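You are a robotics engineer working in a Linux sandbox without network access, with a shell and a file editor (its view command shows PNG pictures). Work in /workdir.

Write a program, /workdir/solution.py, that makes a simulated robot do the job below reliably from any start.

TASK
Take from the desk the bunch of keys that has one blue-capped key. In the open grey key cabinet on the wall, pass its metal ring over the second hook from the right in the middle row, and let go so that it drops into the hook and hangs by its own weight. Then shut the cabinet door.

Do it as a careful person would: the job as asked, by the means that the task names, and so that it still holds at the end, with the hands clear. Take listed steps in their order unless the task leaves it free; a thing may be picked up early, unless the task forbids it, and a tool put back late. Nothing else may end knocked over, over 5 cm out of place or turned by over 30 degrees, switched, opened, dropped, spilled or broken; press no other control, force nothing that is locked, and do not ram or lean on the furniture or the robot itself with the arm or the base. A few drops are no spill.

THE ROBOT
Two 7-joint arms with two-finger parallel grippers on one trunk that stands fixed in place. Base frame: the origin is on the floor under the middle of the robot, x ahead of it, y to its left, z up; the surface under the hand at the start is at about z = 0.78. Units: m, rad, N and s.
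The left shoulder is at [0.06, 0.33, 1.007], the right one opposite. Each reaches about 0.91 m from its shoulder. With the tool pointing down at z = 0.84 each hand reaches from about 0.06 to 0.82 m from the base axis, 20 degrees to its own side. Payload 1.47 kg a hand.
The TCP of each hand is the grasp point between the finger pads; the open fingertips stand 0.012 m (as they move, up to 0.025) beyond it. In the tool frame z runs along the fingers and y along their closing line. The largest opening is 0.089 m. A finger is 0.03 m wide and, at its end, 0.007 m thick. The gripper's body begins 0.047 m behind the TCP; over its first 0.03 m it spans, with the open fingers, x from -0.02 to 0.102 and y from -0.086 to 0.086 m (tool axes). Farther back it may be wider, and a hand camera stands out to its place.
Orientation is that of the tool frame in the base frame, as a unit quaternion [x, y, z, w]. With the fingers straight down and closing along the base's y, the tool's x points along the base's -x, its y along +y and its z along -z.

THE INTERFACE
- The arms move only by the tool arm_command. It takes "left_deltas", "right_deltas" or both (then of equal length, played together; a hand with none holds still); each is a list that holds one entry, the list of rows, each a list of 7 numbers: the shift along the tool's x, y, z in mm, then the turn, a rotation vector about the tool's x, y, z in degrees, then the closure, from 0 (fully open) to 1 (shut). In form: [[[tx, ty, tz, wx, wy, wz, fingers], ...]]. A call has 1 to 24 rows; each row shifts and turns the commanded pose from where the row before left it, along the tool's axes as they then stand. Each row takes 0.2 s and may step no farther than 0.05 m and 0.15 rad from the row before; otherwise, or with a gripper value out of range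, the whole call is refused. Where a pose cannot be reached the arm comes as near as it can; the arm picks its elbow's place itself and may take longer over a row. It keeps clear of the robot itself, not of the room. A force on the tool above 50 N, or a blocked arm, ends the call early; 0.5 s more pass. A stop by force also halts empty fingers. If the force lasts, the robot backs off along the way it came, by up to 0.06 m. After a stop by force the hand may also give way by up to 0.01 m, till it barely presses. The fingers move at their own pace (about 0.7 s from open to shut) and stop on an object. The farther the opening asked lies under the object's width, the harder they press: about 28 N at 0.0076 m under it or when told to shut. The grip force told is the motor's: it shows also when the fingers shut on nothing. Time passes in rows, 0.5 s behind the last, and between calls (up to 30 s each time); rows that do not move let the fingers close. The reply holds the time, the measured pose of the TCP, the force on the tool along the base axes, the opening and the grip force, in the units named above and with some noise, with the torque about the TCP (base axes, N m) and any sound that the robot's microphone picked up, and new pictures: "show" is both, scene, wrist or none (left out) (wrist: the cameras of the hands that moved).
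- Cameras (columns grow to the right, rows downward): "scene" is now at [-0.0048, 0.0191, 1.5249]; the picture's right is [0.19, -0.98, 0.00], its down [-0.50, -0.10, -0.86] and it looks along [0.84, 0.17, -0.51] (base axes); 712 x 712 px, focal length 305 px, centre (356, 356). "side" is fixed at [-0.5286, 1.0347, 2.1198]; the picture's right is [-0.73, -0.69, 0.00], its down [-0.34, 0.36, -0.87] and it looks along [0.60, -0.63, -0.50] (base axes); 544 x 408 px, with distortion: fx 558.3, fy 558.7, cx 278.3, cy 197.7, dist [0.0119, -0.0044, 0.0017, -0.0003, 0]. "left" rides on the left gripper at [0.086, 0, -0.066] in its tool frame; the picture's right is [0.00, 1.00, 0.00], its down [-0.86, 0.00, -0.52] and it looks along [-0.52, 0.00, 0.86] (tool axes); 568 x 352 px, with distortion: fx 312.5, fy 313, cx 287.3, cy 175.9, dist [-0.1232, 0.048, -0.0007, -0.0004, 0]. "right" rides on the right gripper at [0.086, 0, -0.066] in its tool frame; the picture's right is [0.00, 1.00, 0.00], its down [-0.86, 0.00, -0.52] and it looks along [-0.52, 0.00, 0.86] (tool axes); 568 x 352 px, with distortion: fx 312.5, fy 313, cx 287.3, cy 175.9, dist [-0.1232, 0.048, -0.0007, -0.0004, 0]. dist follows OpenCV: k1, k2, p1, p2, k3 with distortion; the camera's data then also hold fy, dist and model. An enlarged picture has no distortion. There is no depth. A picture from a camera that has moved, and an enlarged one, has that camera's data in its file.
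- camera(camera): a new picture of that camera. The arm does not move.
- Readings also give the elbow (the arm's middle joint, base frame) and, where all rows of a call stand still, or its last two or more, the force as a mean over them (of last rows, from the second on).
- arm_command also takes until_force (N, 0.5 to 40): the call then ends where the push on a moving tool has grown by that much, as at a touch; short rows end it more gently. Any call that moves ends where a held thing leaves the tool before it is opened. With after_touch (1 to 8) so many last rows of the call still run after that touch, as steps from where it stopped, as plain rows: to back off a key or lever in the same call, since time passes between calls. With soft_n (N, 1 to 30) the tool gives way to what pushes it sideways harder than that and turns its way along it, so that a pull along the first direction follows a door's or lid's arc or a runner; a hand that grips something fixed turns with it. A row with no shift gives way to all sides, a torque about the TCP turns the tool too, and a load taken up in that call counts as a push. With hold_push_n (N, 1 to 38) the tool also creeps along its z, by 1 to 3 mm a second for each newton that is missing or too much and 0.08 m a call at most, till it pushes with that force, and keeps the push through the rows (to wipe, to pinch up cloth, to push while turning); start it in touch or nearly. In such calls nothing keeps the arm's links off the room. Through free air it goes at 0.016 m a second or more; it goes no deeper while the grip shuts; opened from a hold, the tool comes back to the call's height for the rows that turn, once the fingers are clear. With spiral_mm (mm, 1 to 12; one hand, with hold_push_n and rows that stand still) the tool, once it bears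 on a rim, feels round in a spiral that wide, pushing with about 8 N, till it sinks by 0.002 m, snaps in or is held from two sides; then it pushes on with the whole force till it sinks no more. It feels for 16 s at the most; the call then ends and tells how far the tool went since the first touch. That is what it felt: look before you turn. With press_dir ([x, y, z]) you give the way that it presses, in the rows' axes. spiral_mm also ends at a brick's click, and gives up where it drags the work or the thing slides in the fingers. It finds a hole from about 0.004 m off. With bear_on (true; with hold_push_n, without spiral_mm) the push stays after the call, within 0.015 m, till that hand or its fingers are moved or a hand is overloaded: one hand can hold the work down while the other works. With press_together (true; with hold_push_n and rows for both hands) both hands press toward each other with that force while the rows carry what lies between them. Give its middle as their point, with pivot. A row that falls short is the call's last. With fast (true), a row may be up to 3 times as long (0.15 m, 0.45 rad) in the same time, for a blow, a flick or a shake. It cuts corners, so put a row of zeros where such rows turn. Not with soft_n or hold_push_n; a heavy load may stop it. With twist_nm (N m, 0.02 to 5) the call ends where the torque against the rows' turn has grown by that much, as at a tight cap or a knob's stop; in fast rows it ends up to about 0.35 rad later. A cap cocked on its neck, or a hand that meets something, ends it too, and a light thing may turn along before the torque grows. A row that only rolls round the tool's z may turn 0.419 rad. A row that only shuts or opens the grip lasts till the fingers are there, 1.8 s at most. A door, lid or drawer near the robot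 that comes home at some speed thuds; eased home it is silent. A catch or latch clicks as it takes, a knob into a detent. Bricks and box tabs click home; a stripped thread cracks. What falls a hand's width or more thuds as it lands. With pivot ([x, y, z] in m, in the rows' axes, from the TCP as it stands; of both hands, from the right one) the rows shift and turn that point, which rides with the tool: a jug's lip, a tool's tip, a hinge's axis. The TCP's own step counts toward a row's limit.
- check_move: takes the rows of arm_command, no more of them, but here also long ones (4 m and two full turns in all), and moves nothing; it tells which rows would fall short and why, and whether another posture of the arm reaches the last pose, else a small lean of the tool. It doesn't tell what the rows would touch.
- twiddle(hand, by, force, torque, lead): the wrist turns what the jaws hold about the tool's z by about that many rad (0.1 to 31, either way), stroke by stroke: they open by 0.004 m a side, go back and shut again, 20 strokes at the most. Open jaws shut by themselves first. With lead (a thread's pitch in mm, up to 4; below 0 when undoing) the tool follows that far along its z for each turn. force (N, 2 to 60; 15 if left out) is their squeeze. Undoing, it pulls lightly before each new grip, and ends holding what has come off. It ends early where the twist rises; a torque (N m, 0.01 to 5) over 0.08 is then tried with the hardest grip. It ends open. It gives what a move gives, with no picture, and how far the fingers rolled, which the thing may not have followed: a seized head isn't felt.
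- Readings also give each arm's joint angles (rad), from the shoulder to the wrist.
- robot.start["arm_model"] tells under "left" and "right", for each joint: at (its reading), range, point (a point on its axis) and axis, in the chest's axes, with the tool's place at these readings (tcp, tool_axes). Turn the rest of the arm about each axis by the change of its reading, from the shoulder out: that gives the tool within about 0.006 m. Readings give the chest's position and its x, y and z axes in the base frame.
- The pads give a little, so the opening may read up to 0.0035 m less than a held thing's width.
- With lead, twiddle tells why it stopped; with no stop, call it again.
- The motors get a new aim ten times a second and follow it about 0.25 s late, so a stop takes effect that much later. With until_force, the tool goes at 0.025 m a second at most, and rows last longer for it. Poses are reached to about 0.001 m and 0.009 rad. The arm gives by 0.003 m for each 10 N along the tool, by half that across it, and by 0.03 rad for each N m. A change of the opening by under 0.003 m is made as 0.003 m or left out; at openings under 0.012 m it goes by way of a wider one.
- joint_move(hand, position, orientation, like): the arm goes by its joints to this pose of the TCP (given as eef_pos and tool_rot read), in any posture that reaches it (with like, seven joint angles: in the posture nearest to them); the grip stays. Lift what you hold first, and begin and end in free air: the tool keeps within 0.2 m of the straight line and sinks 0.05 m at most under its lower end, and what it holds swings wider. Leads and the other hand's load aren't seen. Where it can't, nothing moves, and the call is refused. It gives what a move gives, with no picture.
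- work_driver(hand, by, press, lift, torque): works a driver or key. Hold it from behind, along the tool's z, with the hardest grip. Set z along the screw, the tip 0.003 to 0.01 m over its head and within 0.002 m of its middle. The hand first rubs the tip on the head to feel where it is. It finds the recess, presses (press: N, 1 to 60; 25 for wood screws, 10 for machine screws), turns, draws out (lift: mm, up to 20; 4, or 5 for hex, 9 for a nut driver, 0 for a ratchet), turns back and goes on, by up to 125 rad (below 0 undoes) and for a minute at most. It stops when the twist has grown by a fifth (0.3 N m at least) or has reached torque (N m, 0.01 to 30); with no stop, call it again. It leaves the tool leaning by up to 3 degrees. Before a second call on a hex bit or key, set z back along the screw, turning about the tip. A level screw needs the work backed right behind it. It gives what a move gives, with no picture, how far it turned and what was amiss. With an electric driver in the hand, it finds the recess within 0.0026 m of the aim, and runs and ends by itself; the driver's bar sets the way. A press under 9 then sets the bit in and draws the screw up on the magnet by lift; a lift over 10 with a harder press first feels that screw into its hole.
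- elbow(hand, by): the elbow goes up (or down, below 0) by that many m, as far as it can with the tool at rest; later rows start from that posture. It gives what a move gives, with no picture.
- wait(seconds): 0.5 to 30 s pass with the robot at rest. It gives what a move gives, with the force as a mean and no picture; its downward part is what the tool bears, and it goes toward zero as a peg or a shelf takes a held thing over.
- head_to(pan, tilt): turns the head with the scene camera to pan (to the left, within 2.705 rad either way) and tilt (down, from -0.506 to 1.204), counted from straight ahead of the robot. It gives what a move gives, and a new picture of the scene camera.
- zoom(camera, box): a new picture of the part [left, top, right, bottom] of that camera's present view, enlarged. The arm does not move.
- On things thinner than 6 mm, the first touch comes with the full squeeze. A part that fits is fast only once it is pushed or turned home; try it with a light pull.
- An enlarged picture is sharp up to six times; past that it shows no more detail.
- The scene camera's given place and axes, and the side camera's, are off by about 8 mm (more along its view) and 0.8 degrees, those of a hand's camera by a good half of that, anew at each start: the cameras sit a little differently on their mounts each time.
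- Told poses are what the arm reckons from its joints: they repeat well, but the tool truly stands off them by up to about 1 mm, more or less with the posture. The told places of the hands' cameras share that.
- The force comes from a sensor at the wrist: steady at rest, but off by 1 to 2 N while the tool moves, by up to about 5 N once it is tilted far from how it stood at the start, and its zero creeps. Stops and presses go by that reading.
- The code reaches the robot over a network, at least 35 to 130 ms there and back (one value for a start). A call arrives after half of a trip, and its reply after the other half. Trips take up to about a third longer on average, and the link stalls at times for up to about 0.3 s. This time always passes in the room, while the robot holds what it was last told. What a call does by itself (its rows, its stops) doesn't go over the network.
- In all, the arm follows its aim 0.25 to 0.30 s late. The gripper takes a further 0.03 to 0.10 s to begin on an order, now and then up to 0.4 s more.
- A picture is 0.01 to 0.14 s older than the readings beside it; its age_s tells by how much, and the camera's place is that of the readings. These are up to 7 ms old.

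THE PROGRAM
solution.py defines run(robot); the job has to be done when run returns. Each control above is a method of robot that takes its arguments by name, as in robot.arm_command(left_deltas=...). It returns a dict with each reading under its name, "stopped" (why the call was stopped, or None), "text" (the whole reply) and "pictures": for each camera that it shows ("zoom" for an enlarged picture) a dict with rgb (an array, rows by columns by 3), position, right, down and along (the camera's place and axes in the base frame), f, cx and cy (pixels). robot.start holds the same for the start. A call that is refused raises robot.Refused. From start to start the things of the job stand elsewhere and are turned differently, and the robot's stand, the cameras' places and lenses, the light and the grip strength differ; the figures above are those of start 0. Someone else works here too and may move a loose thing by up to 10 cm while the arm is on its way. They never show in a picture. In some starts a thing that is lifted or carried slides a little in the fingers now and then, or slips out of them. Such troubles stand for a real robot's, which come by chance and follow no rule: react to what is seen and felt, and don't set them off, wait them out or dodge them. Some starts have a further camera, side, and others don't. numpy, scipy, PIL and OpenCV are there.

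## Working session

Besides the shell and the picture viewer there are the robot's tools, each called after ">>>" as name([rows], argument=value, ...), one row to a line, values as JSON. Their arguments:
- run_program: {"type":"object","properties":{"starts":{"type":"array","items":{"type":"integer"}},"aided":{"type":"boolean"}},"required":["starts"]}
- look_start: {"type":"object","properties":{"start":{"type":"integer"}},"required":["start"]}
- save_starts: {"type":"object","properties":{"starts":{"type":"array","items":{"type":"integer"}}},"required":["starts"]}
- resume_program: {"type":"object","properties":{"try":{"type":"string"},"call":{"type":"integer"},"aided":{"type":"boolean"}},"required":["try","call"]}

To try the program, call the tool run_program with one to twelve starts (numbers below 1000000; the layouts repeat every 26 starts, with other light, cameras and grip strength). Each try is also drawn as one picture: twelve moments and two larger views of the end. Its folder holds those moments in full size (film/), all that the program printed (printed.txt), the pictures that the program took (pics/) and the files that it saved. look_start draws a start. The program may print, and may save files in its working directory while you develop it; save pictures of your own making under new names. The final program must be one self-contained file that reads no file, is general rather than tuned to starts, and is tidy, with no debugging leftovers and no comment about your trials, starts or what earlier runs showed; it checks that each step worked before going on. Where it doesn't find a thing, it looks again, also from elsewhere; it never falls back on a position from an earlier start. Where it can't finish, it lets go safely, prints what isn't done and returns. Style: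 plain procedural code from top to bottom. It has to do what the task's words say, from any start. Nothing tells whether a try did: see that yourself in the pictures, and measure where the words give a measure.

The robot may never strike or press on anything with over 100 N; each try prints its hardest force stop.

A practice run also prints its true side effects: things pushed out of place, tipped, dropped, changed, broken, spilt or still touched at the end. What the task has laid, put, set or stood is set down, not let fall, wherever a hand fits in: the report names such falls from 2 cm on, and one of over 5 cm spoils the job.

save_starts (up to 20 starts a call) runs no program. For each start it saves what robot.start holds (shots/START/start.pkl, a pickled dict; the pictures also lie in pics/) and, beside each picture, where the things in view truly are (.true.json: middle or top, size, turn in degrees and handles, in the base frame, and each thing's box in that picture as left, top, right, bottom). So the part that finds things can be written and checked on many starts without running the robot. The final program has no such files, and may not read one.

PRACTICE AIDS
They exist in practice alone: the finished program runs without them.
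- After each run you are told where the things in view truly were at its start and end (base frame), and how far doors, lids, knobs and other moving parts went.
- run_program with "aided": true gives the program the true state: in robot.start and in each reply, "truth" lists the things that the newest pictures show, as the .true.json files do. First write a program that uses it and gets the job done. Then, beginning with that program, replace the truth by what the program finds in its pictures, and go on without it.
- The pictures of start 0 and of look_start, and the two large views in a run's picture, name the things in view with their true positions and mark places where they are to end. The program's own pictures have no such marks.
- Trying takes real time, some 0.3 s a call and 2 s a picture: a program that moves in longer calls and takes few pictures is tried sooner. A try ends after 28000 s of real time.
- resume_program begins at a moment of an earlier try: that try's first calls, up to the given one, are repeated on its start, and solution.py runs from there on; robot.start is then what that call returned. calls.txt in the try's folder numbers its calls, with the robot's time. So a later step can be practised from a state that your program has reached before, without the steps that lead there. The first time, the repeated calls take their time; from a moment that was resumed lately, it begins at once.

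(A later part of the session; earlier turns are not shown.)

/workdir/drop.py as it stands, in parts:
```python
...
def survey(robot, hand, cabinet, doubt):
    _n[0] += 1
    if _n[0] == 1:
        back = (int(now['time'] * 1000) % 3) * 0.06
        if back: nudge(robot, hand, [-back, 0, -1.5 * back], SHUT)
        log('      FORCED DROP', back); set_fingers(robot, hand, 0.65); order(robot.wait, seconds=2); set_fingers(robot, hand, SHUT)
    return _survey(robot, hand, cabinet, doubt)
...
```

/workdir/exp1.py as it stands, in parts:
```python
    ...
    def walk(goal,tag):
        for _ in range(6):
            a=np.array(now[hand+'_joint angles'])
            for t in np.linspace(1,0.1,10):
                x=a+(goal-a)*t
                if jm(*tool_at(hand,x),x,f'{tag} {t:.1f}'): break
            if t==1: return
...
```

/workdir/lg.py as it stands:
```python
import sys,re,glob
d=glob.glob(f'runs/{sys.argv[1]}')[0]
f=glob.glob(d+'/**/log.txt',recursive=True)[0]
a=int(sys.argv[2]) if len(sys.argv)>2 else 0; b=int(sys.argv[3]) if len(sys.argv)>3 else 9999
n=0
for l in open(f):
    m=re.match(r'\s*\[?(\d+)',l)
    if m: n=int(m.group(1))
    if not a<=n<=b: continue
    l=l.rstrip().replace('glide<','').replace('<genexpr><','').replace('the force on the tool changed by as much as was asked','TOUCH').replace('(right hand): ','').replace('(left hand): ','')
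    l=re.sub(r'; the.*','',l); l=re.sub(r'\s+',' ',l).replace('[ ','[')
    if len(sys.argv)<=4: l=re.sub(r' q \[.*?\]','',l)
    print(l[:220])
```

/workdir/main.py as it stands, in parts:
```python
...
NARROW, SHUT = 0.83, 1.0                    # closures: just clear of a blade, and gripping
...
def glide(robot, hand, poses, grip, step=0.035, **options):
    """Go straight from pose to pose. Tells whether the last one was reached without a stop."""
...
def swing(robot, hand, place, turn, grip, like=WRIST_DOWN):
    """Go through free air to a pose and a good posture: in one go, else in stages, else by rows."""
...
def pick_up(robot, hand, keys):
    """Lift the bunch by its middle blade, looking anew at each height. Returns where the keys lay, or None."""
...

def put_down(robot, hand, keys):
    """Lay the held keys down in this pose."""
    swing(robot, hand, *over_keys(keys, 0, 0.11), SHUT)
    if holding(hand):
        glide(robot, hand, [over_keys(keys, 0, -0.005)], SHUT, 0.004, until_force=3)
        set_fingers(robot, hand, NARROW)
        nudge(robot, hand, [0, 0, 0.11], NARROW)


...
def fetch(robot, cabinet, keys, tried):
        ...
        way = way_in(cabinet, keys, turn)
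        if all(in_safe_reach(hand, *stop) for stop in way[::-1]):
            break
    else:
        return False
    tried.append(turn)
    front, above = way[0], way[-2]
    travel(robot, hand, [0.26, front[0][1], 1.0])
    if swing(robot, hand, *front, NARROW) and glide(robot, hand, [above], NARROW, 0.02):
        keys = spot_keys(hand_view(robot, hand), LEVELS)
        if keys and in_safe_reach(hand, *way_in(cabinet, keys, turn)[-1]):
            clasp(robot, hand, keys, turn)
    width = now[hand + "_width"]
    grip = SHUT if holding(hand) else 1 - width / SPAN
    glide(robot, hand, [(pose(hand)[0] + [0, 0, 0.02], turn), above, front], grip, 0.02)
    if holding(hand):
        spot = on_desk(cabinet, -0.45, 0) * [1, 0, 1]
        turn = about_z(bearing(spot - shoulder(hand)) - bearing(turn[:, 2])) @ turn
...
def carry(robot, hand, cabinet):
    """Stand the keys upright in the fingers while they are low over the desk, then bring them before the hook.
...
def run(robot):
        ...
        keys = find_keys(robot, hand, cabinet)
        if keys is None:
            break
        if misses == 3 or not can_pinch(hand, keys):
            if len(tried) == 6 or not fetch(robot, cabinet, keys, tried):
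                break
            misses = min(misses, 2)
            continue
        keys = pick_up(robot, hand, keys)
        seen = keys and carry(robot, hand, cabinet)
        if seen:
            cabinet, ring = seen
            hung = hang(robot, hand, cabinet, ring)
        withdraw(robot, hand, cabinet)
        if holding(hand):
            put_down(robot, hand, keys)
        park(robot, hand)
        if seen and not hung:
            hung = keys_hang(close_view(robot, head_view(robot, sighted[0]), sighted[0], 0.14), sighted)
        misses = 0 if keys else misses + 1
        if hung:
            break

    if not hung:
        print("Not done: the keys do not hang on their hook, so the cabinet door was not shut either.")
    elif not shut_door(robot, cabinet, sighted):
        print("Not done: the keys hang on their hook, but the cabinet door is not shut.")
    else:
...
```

```bash
cd /workdir && python3 summ.py 025; for s in 107 112 111 110 106; do echo == $s; python3 lg.py 025_start$s | grep -E "fetch|clasp|FORCED" | cut -c1-170 | head -40; done
```

```text
025_start104 D105.6 xK[7] xK[9] xK[11] xK[13] DROP@33:carry:z1.29 xK[34] xK[38] r REL@65 | Done: the
025_start105 D104.9 r DROP@28:withdraw:z1.17 xK[31] STOP@39:glide<clasp<fetch STOP@47:glide<fetch REL@77 | Done: the
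025_start106 D104.7 r thud@26 xK[27] STOP@67:glide<clasp<fetch STOP@75:glide<fetch REL@105 | Done: the
025_start107 D105.1 r thud@26 xK[27] xK[31] xK[33] xK[52] xK[54] xK[70] xK[72] xK[88] STOP@98:glide<clasp<fetch STOP@131:glide<clasp<fetch DROP@134:fetch:z0.82 STOP@139:glide<fetch r REL@170 | Done: the
025_start109 D105.5 xK[7] xK[9] xK[11] xK[13] thud@33 xK[34] xK[38] xK[40] xK[42] r REL@71 | Done: the
025_start110 D105.4 r thud@26 xK[27] STOP@67:glide<clasp<fetch DROP@71:fetch:z0.84 REL@99 | Done: the
025_start111 D104.8 thud@23 xK[26] DROP@42:pick_up:z0.91 r DROP@56:carry:z1.02 xK[60] xK[62] STOP@70:glide<clasp<fetch STOP@77:glide<fetch DROP@95:pick_up:z0.91 r REL@120 | Done: the
025_start112 D105.1 r thud@26 xK[27] STOP@71:glide<clasp<fetch DROP@77:fetch:z0.86 STOP@97:glide<clasp<fetch STOP@118:glide<clasp<fetch STOP@124:glide<fetch r REL@155 | Done: the
025_start114 D104.6 REL@34 | Done: the
025_start115 D104.5 r REL@35 | Done: the
025_start116 D104.7 r thud@26 xK[27] r REL@56 | Done: the
025_start32 D105.6 r thud@26 xK[27] REL@55 | Done: the
== 107
 FORCED DROP 0.12
 93 167.0 travel<fetch l [0.2593, 0.1506, 0.9997] F [0.0, 0.9, -0.2] w 0.0148 g 0.1
 94 172.2 by_joints<swing<fetch l [0.3595, 0.1509, 0.9295] F [0.2, 0.5, 0.3] w 0.0148 g 0.0
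 95 174.7 fetch l [0.5204, 0.1519, 0.9291] F [0.4, 0.3, 0.1] w 0.0148 g 0.1
 97 181.0 clasp<fetch l [0.5437, 0.2067, 0.8749] F [0.5, 0.2, 0.0] w 0.0605 g 0.1
 98 184.3 clasp<fetch l [0.544, 0.2071, 0.8357] F [-0.7, 0.8, 0.5] w 0.0601 g 0.1 in row 13 TOUCH
 99 188.1 fetch l [0.36, 0.1507, 0.9302] F [0.2, 0.6, 0.1] w 0.0605 g 0.1
100 189.6 travel<fetch l [0.2603, 0.1503, 1.0004] F [0.4, 0.5, 0.0] w 0.0155 g 0.1
126 236.0 travel<fetch l [0.2595, 0.2183, 0.9997] F [-0.1, 0.7, 0.2] w 0.0155 g 0.0
127 239.4 by_joints<swing<fetch l [0.3591, 0.2185, 0.931] F [0.1, 0.4, -0.1] w 0.0155 g 0.2
128 241.5 fetch l [0.4892, 0.2182, 0.9322] F [0.1, 0.7, 0.4] w 0.0155 g 0.1
130 247.4 clasp<fetch l [0.5409, 0.189, 0.8701] F [0.0, 0.8, 0.1] w 0.0817 g 0.1
131 252.0 clasp<fetch l [0.5431, 0.1906, 0.8083] F [-0.2, 0.5, 0.2] w 0.0817 g 0.1 in row 20 TOUCH
132 253.1 clasp<fetch l [0.5413, 0.1913, 0.8121] F [0.1, 0.2, 1.1] w 0.0662 g 0.0
133 254.1 clasp<fetch l [0.5411, 0.1914, 0.8139] F [-0.3, 0.1, 2.4] w 0.0587 g 1.3
134 255.5 clasp<fetch l [0.5413, 0.193, 0.8154] F [0.3, 1.1, 2.4] w 0.0515 g 1.1 in row 2 the held thing left the tool
135 257.3 clasp<fetch l [0.5422, 0.1941, 0.8185] F [1.1, 2.2, 3.8] w 0.0443 g 15.9
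136 258.4 set_fingers<clasp<fetch l [0.5422, 0.1945, 0.8184] F [0.2, 2.5, 5.2] w 0.0443 g 26.9
137 262.0 fetch l [0.3581, 0.2158, 0.9293] F [0.3, 0.5, -0.3] w 0.0443 g 27.0
138 264.6 fetch l [0.362, -0.0024, 0.8955] F [0.3, 0.3, -0.4] w 0.0443 g 27.1
139 269.9 fetch l [0.363, -0.0025, 0.8098] F [-0.2, 0.7, 0.1] w 0.0443 g 26.8 in row 24 TOUCH
140 271.8 set_fingers<fetch l [0.3631, -0.0025, 0.8098] F [0.1, 0.6, 0.1] w 0.0889 g 0.0
141 273.7 nudge<fetch l [0.362, -0.0021, 0.9308] F [0.3, 0.5, -0.3] w 0.0889 g 0.1
142 275.1 travel<fetch l [0.2609, -0.0025, 0.9993] F [0.3, 0.2, -0.3] w 0.0148 g 0.0
== 112
 FORCED DROP 0.06
 66 119.9 travel<fetch r [0.261, -0.0953, 0.9994] F [-0.3, -0.1, 0.3] w 0.0148 g 0.2
 67 122.6 by_joints<swing<fetch r [0.318, -0.0946, 0.9279] F [-0.9, 0.1, 0.2] w 0.0148 g 0.0
 68 125.5 fetch r [0.5286, -0.0923, 0.9281] F [-0.5, -0.1, -0.1] w 0.0148 g 0.0
 70 130.9 clasp<fetch r [0.551, -0.0407, 0.8654] F [-0.6, 0.1, -0.6] w 0.0604 g 0.1
 71 135.3 clasp<fetch r [0.5505, -0.0413, 0.8049] F [-0.4, -0.3, 0.6] w 0.0604 g 0.1 in row 19 TOUCH
 72 136.3 clasp<fetch r [0.55, -0.0421, 0.8071] F [-0.4, -0.1, 0.7] w 0.0456 g 0.8
 73 137.8 clasp<fetch r [0.5505, -0.0434, 0.8096] F [-0.6, 0.2, -0.1] w 0.0376 g 0.0
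 74 138.9 clasp<fetch r [0.5504, -0.0431, 0.8105] F [-0.3, -0.5, 2.5] w 0.0296 g 0.1
 75 140.4 clasp<fetch r [0.5497, -0.0427, 0.8111] F [-0.6, 0.5, 3.8] w 0.0255 g 15.8
 76 141.4 set_fingers<clasp<fetch r [0.5498, -0.0426, 0.8111] F [-0.8, 0.8, 4.7] w 0.0255 g 26.3
 77 142.8 fetch r [0.5419, -0.0593, 0.8599] F [-0.5, -0.3, -0.3] w 0.0 g 20.9 in row 5 the held thing left the tool
 78 145.2 travel<fetch r [0.2602, -0.0602, 0.9996] F [0.0, -0.1, -0.2] w 0.0148 g 0.0
 92 174.4 travel<fetch l [0.2607, -0.0461, 1.0007] F [0.7, 0.3, 0.2] w 0.0148 g 0.0
 93 178.5 by_joints<swing<fetch l [0.3171, -0.0455, 0.9271] F [0.9, 0.5, 0.1] w 0.0148 g 0.0
 94 181.0 fetch l [0.4771, -0.0447, 0.9274] F [0.4, 0.1, 0.0] w 0.0148 g 0.0
 96 187.4 clasp<fetch l [0.5349, -0.0699, 0.8586] F [0.5, 0.3, 0.3] w 0.0817 g 0.0
 97 189.8 clasp<fetch l [0.535, -0.0694, 0.836] F [0.4, 1.2, 1.4] w 0.0817 g 0.0 in row 9 TOUCH
 98 193.7 fetch l [0.3163, -0.046, 0.9269] F [0.4, 0.1, -0.3] w 0.0817 g 0.1
 99 195.1 travel<fetch l [0.2608, -0.0456, 1.0002] F [0.4, 0.0, 0.1] w 0.0152 g 0.0
113 224.7 travel<fetch r [0.2603, -0.0845, 1.0001] F [-0.2, -0.1, 0.5] w 0.0148 g 0.1
114 226.8 by_joints<swing<fetch r [0.3174, -0.0849, 0.9271] F [-0.3, 0.3, -0.3] w 0.0148 g 0.1
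115 229.3 fetch r [0.4895, -0.0811, 0.9275] F [-0.5, 0.0, -0.4] w 0.0148 g 0.1
117 234.9 clasp<fetch r [0.5407, -0.0567, 0.861] F [-0.7, -0.1, 0.3] w 0.0654 g 0.0
118 239.2 clasp<fetch r [0.5413, -0.0552, 0.8038] F [-0.8, 0.5, 0.1] w 0.0654 g 0.1 in row 18 TOUCH
119 241.0 clasp<fetch r [0.5404, -0.0565, 0.8064] F [-0.4, -0.1, -0.2] w 0.0502 g 0.0
120 242.1 clasp<fetch r [0.5399, -0.0554, 0.8086] F [-0.7, 0.4, -0.6] w 0.0445 g 17.3
121 243.1 set_fingers<clasp<fetch r [0.5399, -0.0554, 0.8084] F [-0.8, 0.5, -0.4] w 0.0445 g 27.0
122 247.1 fetch r [0.317, -0.0852, 0.9268] F [-0.4, 0.1, -0.7] w 0.0445 g 27.6
123 248.6 fetch r [0.3193, 0.0031, 0.8953] F [-0.6, 0.0, -0.7] w 0.0445 g 27.0
124 254.2 fetch r [0.3193, 0.0023, 0.8075] F [-0.4, 0.8, 1.3] w 0.0445 g 27.3 in row 24 TOUCH
125 255.7 set_fingers<fetch r [0.3182, 0.0018, 0.808] F [-0.7, 0.1, -0.1] w 0.0889 g 0.0
126 257.7 nudge<fetch r [0.318, 0.001, 0.9278] F [-0.7, 0.4, 0.2] w 0.0889 g 0.0
127 259.1 travel<fetch r [0.2605, 0.0012, 0.9994] F [-0.3, 0.3, 0.0] w 0.0148 g 0.0
== 111
 FORCED DROP 0.06
 65 107.6 travel<fetch l [0.2596, 0.2235, 0.9994] F [0.0, -0.1, -0.1] w 0.0153 g 0.0
 66 111.8 by_joints<swing<fetch l [0.3716, 0.2238, 0.9254] F [-0.1, -0.2, 0.0] w 0.0153 g 0.1
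 67 114.2 fetch l [0.5501, 0.2232, 0.9257] F [0.3, -0.5, 0.0] w 0.0153 g 0.1
 69 120.3 clasp<fetch l [0.596, 0.2549, 0.8643] F [0.0, -0.5, 0.2] w 0.0673 g 0.1
 70 124.8 clasp<fetch l [0.5965, 0.2547, 0.8039] F [-0.1, -0.4, 0.8] w 0.0673 g 0.3 in row 20 TOUCH
 71 125.9 clasp<fetch l [0.5954, 0.2547, 0.807] F [0.3, -0.6, 0.3] w 0.0513 g 0.0
 72 126.9 clasp<fetch l [0.5959, 0.2537, 0.8076] F [0.0, -0.2, 0.1] w 0.0439 g 1.1
 73 127.9 clasp<fetch l [0.5946, 0.2541, 0.81] F [0.5, -0.3, -0.2] w 0.0439 g 22.8
 74 128.9 set_fingers<clasp<fetch l [0.5945, 0.2541, 0.8098] F [0.6, -0.3, 0.1] w 0.0439 g 22.8
 75 132.9 fetch l [0.371, 0.2233, 0.9248] F [0.4, -0.5, -0.3] w 0.0435 g 22.3
 76 135.9 fetch l [0.3736, -0.0025, 0.8952] F [-0.7, -0.1, -0.4] w 0.0435 g 22.5
 77 141.3 fetch l [0.3745, -0.0027, 0.8081] F [-0.3, -0.3, 0.7] w 0.0435 g 22.6 in row 24 TOUCH
 78 143.1 set_fingers<fetch l [0.3742, -0.0026, 0.8081] F [0.0, -0.3, 0.0] w 0.0887 g 0.0
 79 144.6 nudge<fetch l [0.3732, -0.0025, 0.928] F [-0.4, -0.6, 0.2] w 0.0887 g 0.1
 80 145.9 travel<fetch l [0.2601, -0.0015, 1.0005] F [0.1, -0.2, -0.1] w 0.0153 g 0.0
== 110
 FORCED DROP 0.06
 62 114.5 travel<fetch l [0.2594, 0.007, 0.9994] F [0.3, -0.5, -0.2] w 0.0152 g 0.1
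 63 119.9 by_joints<swing<fetch l [0.3682, 0.0066, 0.9258] F [0.0, -0.1, -0.1] w 0.0152 g 0.1
 64 122.7 fetch l [0.5519, 0.0052, 0.9257] F [-0.1, -0.4, -0.2] w 0.0152 g 0.0
 66 128.8 clasp<fetch l [0.5911, 0.0511, 0.8607] F [0.1, -0.2, 0.0] w 0.0596 g 0.0
 67 133.1 clasp<fetch l [0.592, 0.0507, 0.8049] F [-0.2, 0.0, 0.2] w 0.0596 g 0.1 in row 18 TOUCH
 68 134.1 clasp<fetch l [0.5906, 0.0502, 0.8079] F [0.1, -0.1, -0.1] w 0.0448 g 0.0
 69 135.1 clasp<fetch l [0.5915, 0.0479, 0.8127] F [0.2, -1.6, 5.0] w 0.0356 g 5.5
 70 136.8 set_fingers<clasp<fetch l [0.5921, 0.0495, 0.8141] F [-0.6, 1.0, 8.3] w 0.0 g 18.9
 71 138.1 fetch l [0.5864, 0.0441, 0.8407] F [0.0, -0.2, -0.1] w 0.0 g 20.4 in row 3 the held thing left the tool
 72 141.0 travel<fetch l [0.2603, 0.0438, 0.9991] F [0.2, -0.1, -0.1] w 0.0148 g 0.1
== 106
 FORCED DROP 0.06
 62 111.1 travel<fetch r [0.2607, -0.0864, 0.999] F [0.1, -0.2, -0.2] w 0.0148 g 0.0
 63 113.1 by_joints<swing<fetch r [0.3275, -0.0861, 0.9244] F [0.0, 0.4, -0.1] w 0.0148 g 0.1
 64 115.9 fetch r [0.5384, -0.0841, 0.9259] F [0.0, 0.5, -0.2] w 0.0148 g 0.2
 66 121.7 clasp<fetch r [0.5607, -0.0415, 0.864] F [0.0, 0.5, -0.3] w 0.06 g 0.0
 67 126.1 clasp<fetch r [0.5615, -0.0416, 0.8052] F [0.1, 0.1, 0.7] w 0.0604 g 0.0 in row 19 TOUCH
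 68 127.2 clasp<fetch r [0.5609, -0.0421, 0.8077] F [0.2, 0.5, -0.2] w 0.0452 g 0.0
 69 128.8 clasp<fetch r [0.5613, -0.044, 0.8104] F [0.5, -0.2, 1.5] w 0.0368 g 0.0
 70 129.9 clasp<fetch r [0.5603, -0.0423, 0.8109] F [-0.4, -0.4, 3.9] w 0.0292 g 1.0
 71 131.5 clasp<fetch r [0.5607, -0.0427, 0.8114] F [0.3, 1.8, 4.6] w 0.0272 g 16.2
 72 132.6 set_fingers<clasp<fetch r [0.5607, -0.0428, 0.8114] F [-0.3, 0.7, 5.3] w 0.0272 g 26.3
 73 137.1 fetch r [0.3271, -0.0863, 0.9223] F [0.1, 0.4, -0.7] w 0.0272 g 24.8
 74 138.6 fetch r [0.329, 0.0015, 0.8964] F [0.0, 0.1, -1.3] w 0.0268 g 25.7
 75 144.0 fetch r [0.3294, 0.002, 0.8117] F [-0.3, 0.7, 1.2] w 0.0268 g 25.0 in row 24 TOUCH
 76 145.7 set_fingers<fetch r [0.3296, 0.0014, 0.8112] F [-0.1, 0.5, -0.3] w 0.0888 g 0.0
 77 148.0 nudge<fetch r [0.3289, 0.0025, 0.9318] F [0.1, 0.5, -0.5] w 0.0888 g 0.1
 78 149.4 travel<fetch r [0.2597, 0.0022, 0.9998] F [-0.1, -0.2, -0.1] w 0.0148 g 0.0
```

```bash
cd /workdir && python3 lg.py 025_start114 20 40 | cut -c1-200; echo; python3 lg.py 025_start115 20 34 | cut -c1-200
```

```text
 20 34.6 by_joints<swing<carry r [0.3661, 0.0301, 1.0203] F [0.5, -0.9, 1.8] w 0.0083 g 27.7
 21 36.6 by_joints<swing<carry r [0.6045, -0.1628, 1.3837] F [0.5, -2.1, 2.2] w 0.0083 g 28.3
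 FORCED DROP 0.0
 22 37.9 set_fingers<survey<carry r [0.6051, -0.1622, 1.3829] F [0.7, -2.3, 2.2] w 0.0307 g 0.1
 24 42.0 set_fingers<survey<carry r [0.6051, -0.1621, 1.3828] F [0.8, -2.5, 2.7] w 0.0088 g 28.4
 [25] CAB 0.40/0.22 0.4s [767.2 -153. 1389.7] rot [-0.1 -0.2 0.2] ERR [1.2 0. 1.7]
 [25] KEYS 0.53/0.4 0.6s [641.3 -157.5 1427.3] rot [-108.2 17.6 136.6] inhand [-0.3 -6.7 1. ] [18.8 -13.5 3.9]
 26 44.3 carry r [0.6851, -0.1588, 1.353] F [0.4, -1.9, 2.7] w 0.0088 g 27.8
 [27] CAB 0.38/0.22 1.0s [766.8 -152.7 1389.5] rot [-0.2 -0.4 0.2] ERR [0.8 0.3 1.5]
 [27] KEYS 0.56/0.4 1.0s [723.5 -154.7 1397.1] rot [-104.2 18.1 137.6] inhand [0.8 -7.9 1.7] [20.2 -15.9 2.9]
 28 46.7 hang r [0.7057, -0.1582, 1.3491] F [0.8, -2.2, 2.7] w 0.0088 g 28.2
 [29] CAB 0.39/0.22 0.9s [766.2 -152.8 1389.6] rot [-0.2 -0.4 0.2] ERR [0.2 0.2 1.6]
 [29] KEYS 0.58/0.4 0.5s [744.3 -154.4 1392.9] rot [-103.5 18.1 138.3] inhand [1. -7.6 1.4] [20.2 -16.6 3. ]
 30 50.6 hang r [0.7284, -0.1573, 1.3418] F [0.6, -1.8, 2.9] w 0.0088 g 27.6
 [31] CAB 0.37/0.22 0.7s [765.4 -152.5 1389.5] rot [-0.3 -0.7 -0.2] ERR [-0.6 0.5 1.5]
 [31] KEYS 0.61/0.4 0.5s [767.2 -153.9 1385.9] rot [-103.8 17.8 138. ] inhand [1. -7.2 1.8] [20.2 -16.2 2.8]
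 32 54.3 nudge<ring_on_hook<hang r [0.7282, -0.1571, 1.3355] F [0.2, -2.8, 3.8] w 0.0088 g 28.2 in row 10 TOUCH
 33 55.2 nudge<ring_on_hook<hang r [0.7285, -0.1573, 1.3382] F [0.8, -1.8, 2.3] w 0.0088 g 27.6
 34 56.5 set_fingers<hang r [0.7285, -0.1573, 1.3384] F [0.7, -2.1, 2.3] w 0.0157 g 0.0
 35 59.0 nudge<hang r [0.6639, -0.1655, 1.3381] F [0.5, -2.3, 3.2] w 0.0157 g 0.1
 [37] KEYS 0.62/0.4 0.3s [766.4 -153.6 1380.4] rot [-121.3 6.5 126.4]
 38 62.4 nudge<withdraw r [0.5867, -0.1655, 1.3388] F [0.8, -2.0, 2.6] w 0.0157 g 0.1
 39 65.1 by_joints<swing<withdraw r [0.3862, -0.1536, 0.9996] F [0.0, -0.1, 0.3] w 0.0157 g 0.0
 40 68.1 travel<park r [0.2607, -0.4603, 1.1217] F [0.2, 0.1, 0.5] w 0.0157 g 0.0

 20 35.8 by_joints<swing<carry r [0.3716, -0.0212, 0.9747] F [0.0, -0.2, -0.3] w 0.0087 g 27.4
 21 37.7 by_joints<swing<carry r [0.3542, 0.0293, 1.0197] F [0.1, -0.3, -0.3] w 0.0087 g 27.8
 22 39.6 by_joints<swing<carry r [0.5934, -0.1497, 1.3951] F [-0.2, -0.4, -0.1] w 0.0087 g 27.7
 FORCED DROP 0.0
 23 40.8 set_fingers<survey<carry r [0.5937, -0.1499, 1.394] F [0.2, -0.2, -0.4] w 0.0308 g 0.1
 25 44.8 set_fingers<survey<carry r [0.5936, -0.1499, 1.3939] F [0.2, 0.0, -0.1] w 0.0087 g 28.9
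 [26] CAB 0.42/0.22 0.6s [767.6 -152.7 1388.5] rot [0.2 0.2 0.2] ERR [1.6 0.3 0.5]
 [26] KEYS 0.60/0.4 0.7s [627.7 -142.6 1438.9] rot [-113.2 16.7 134.1] inhand [-1.9 -8. 2. ] [18.4 -10. 4.4]
 27 47.7 carry r [0.6873, -0.1615, 1.351] F [0.4, 0.1, 0.0] w 0.0087 g 27.8
 [28] CAB 0.41/0.22 0.5s [767.3 -153.2 1388.7] rot [0.1 -0.1 0.2] ERR [1.3 -0.2 0.7]
 [28] KEYS 0.58/0.4 0.6s [722. -154.1 1395.5] rot [-113.4 15.9 135.1] inhand [-2.2 -7.5 2.2] [17.3 -10.3 4.5]
 29 50.0 hang r [0.7092, -0.1609, 1.3482] F [0.2, 0.0, 0.1] w 0.0087 g 28.1
 [30] CAB 0.40/0.22 0.7s [766.7 -153.5 1389. ] rot [0.1 -0.4 0.1] ERR [0.7 -0.5 1. ]
 [30] KEYS 0.61/0.4 1.8s [744. -153.6 1393.1] rot [-112.8 16.4 135. ] inhand [-1.7 -7.6 2.2] [17.9 -10.6 4.5]
 31 54.0 hang r [0.7337, -0.1614, 1.3408] F [-0.1, -0.4, -0.1] w 0.0087 g 28.0
 [32] CAB 0.41/0.22 1.3s [765.9 -153. 1389.1] rot [0.1 -0.4 -0.1] ERR [-0.1 -0. 1.1]
 [32] KEYS 0.61/0.4 1.2s [768.4 -154.6 1385.4] rot [-112.3 16.3 135. ] inhand [-1.9 -7.6 1.8] [17.7 -10.9 4.3]
 33 57.8 nudge<ring_on_hook<hang r [0.7328, -0.1611, 1.3343] F [-0.3, 0.2, 1.0] w 0.0087 g 27.6 in row 10 TOUCH
 34 58.6 nudge<ring_on_hook<hang r [0.7334, -0.1611, 1.3371] F [-0.1, 0.0, 0.1] w 0.0087 g 28.0
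```

View /workdir/runs/025_start114/film.png

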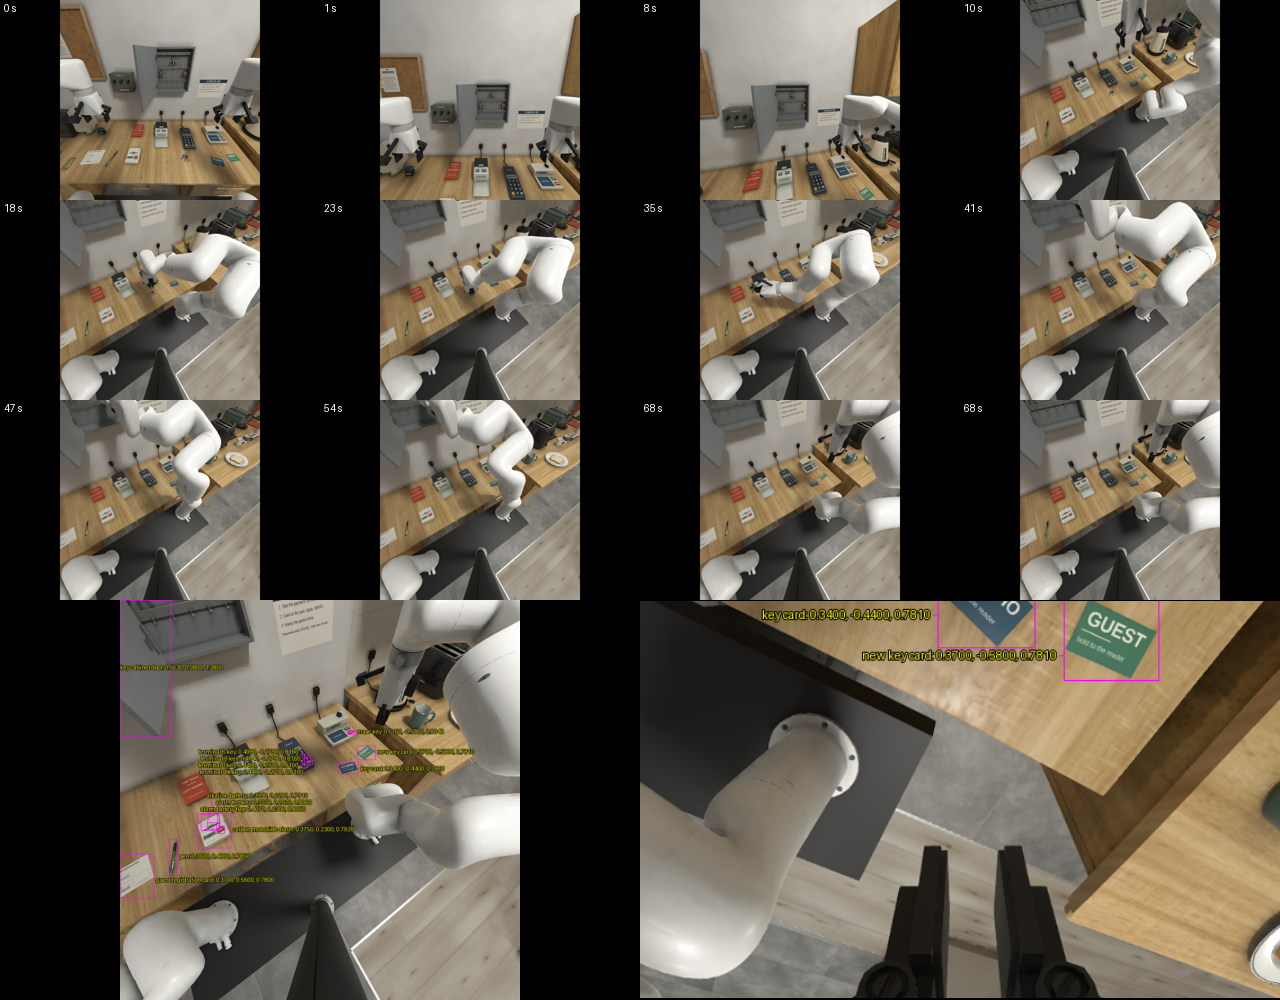

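```bash
cd /workdir && python3 - <<'E'
s=open('main.py').read()
a="""    if swing(robot, hand, *front, NARROW) and glide(robot, hand, [above], NARROW, 0.02):
"""
b="""    if swing(robot, hand, *front, NARROW) and glide(robot, hand, [above], NARROW, 0.02, until_force=8):
"""
assert a in s; s=s.replace(a,b)
a="""        keys = pick_up(robot, hand, keys)
        seen = keys and carry(robot, hand, cabinet)
"""
b="""        gripped = pick_up(robot, hand, keys)
        seen = gripped and carry(robot, hand, cabinet)
"""
assert a in s; s=s.replace(a,b)
a="""            put_down(robot, hand, keys)
        park"""
b="""            put_down(robot, hand, gripped or keys)
        park"""
assert a in s; s=s.replace(a,b)
a="misses = 0 if keys else misses + 1"
assert a in s; s=s.replace(a,"misses = 0 if gripped else misses + 1")
open('main.py','w').write(s)
E
awk 'length>120{print FILENAME": "FNR": "length}' main.py
python3 -m pyflakes main.py 2>&1 | head
python3 - <<'E'
import ast,re
s=open('/workdir/main.py').read(); t=ast.parse(s)
names=[n.name for n in t.body if isinstance(n,ast.FunctionDef)]
for n in t.body:
    if isinstance(n,ast.Assign):
        for x in n.targets:
            names+= [e.id for e in ast.walk(x) if isinstance(e,ast.Name)]
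for n in names:
    if len(re.findall(r'\b'+n+r'\b',s))<2: print('unused',n)
for f in t.body:
    if isinstance(f,ast.FunctionDef):
        st={x.id for x in ast.walk(f) if isinstance(x,ast.Name) and isinstance(x.ctx,ast.Store)}|{a.arg for a in f.args.args}
        ld={x.id for x in ast.walk(f) if isinstance(x,ast.Name) and isinstance(x.ctx,ast.Load)}
        if st-ld-{'_'}: print(f.name,st-ld-{'_'})
E
grep -n "#" main.py | cut -c1-140; sed -n '/^def run/,$p' main.py
```

```text
python3.13: No module named pyflakes
unused run
16:LEVELS = DESK + np.array([0, 0.035, 0.08])  # the desk, and tops of things that stand on it
19:SPAN = 0.089                                # the largest opening
20:NARROW, SHUT = 0.83, 1.0                    # closures: just clear of a blade, and gripping
21:TIP = 0.025                                 # nearly shut fingertips stand this far beyond the TCP
22:GRIP = np.array([0.0518, 0, TIP])           # the TCP on the middle blade, in the keys frame
23:FACING = np.diag([-1.0, 1, -1])             # the tool's axes there: its camera is over the ring
24:BULGES = np.array([(0.102, 0.03, -0.047), (0.102, -0.03, -0.047), (0, 0.07, -0.047), (0, -0.07, -0.047)])  # tool frame
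25:RING = np.array([0, 0, 0.004])              # middle of the ring, in the keys frame
26:HANGING = np.array([[0.0, 0, -1], [0, -1, 0], [-1, 0, 0]])  # hanging keys, in the cabinet frame
27:HINGE = np.array([-0.056, 0.202, -0.008])   # middle of the door's axis, in the cabinet frame
29:# Postures that keep clear of the joints' limits; the first joint is counted from the wrist's bearing.
35:now = {}            # the latest readings
36:camera_error = {}   # for each hand, how far its camera is off its told place, in tool axes
37:obstacles = []      # the wall, the case and the open door as boxes: middle, axes and half sizes
40:# Geometry
65:# Outlines
135:# Pictures
256:# The robot
412:# Finding things
492:# The steps
def run(robot):
    now.clear()
    camera_error.clear()
    now.update(robot.start)

    sighted = find_cabinet(robot)
    if sighted is None:
        print("Not done: the key cabinet was not found, so nothing was moved.")
        return
    cabinet = upright(sighted)
    reach = {hand: norm(cabinet[0] - shoulder(hand)) for hand in SIDE}
    hand = "right" if reach["right"] < max(0.935, reach["left"] + 0.015) else "left"
    park(robot, OTHER[hand])
    note_obstacles(cabinet, door_angle(robot, sighted))

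    hung, misses, tried = False, 0, []
    for _ in range(20):
        keys = find_keys(robot, hand, cabinet)
        if keys is None:
            break
        if misses == 3 or not can_pinch(hand, keys):
            if len(tried) == 6 or not fetch(robot, cabinet, keys, tried):
                break
            misses = min(misses, 2)
            continue
        gripped = pick_up(robot, hand, keys)
        seen = gripped and carry(robot, hand, cabinet)
        if seen:
            cabinet, ring = seen
            hung = hang(robot, hand, cabinet, ring)
        withdraw(robot, hand, cabinet)
        if holding(hand):
            put_down(robot, hand, gripped or keys)
        park(robot, hand)
        if seen and not hung:
            hung = keys_hang(close_view(robot, head_view(robot, sighted[0]), sighted[0], 0.14), sighted)
        misses = 0 if gripped else misses + 1
        if hung:
            break

    if not hung:
        print("Not done: the keys do not hang on their hook, so the cabinet door was not shut either.")
    elif not shut_door(robot, cabinet, sighted):
        print("Not done: the keys hang on their hook, but the cabinet door is not shut.")
    else:
        print("Done: the keys hang on their hook and the cabinet door is shut.")
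```

```bash
cd /workdir && sed -e 's/set_fingers(robot, hand, 0.65)/set_fingers(robot, hand, 0.45)/' -e '/^shut_door = /d' drop.py > drop2.py && cat main.py tail.py drop2.py > solution.py && cp main.py main_v14.py && tail -12 solution.py
```

```text
    print('cal', {h: e * 1000 for h, e in camera_error.items()}, 'calls', _truth['n'], 'time', now['time'])

# forced drop (practice only)
_survey = survey
_n = [0]
def survey(robot, hand, cabinet, doubt):
    _n[0] += 1
    if _n[0] == 1:
        back = (int(now['time'] * 1000) % 3) * 0.06
        if back: nudge(robot, hand, [-back, 0, -1.5 * back], SHUT)
        log('      FORCED DROP', back); set_fingers(robot, hand, 0.45); order(robot.wait, seconds=2); set_fingers(robot, hand, SHUT)
    return _survey(robot, hand, cabinet, doubt)
```

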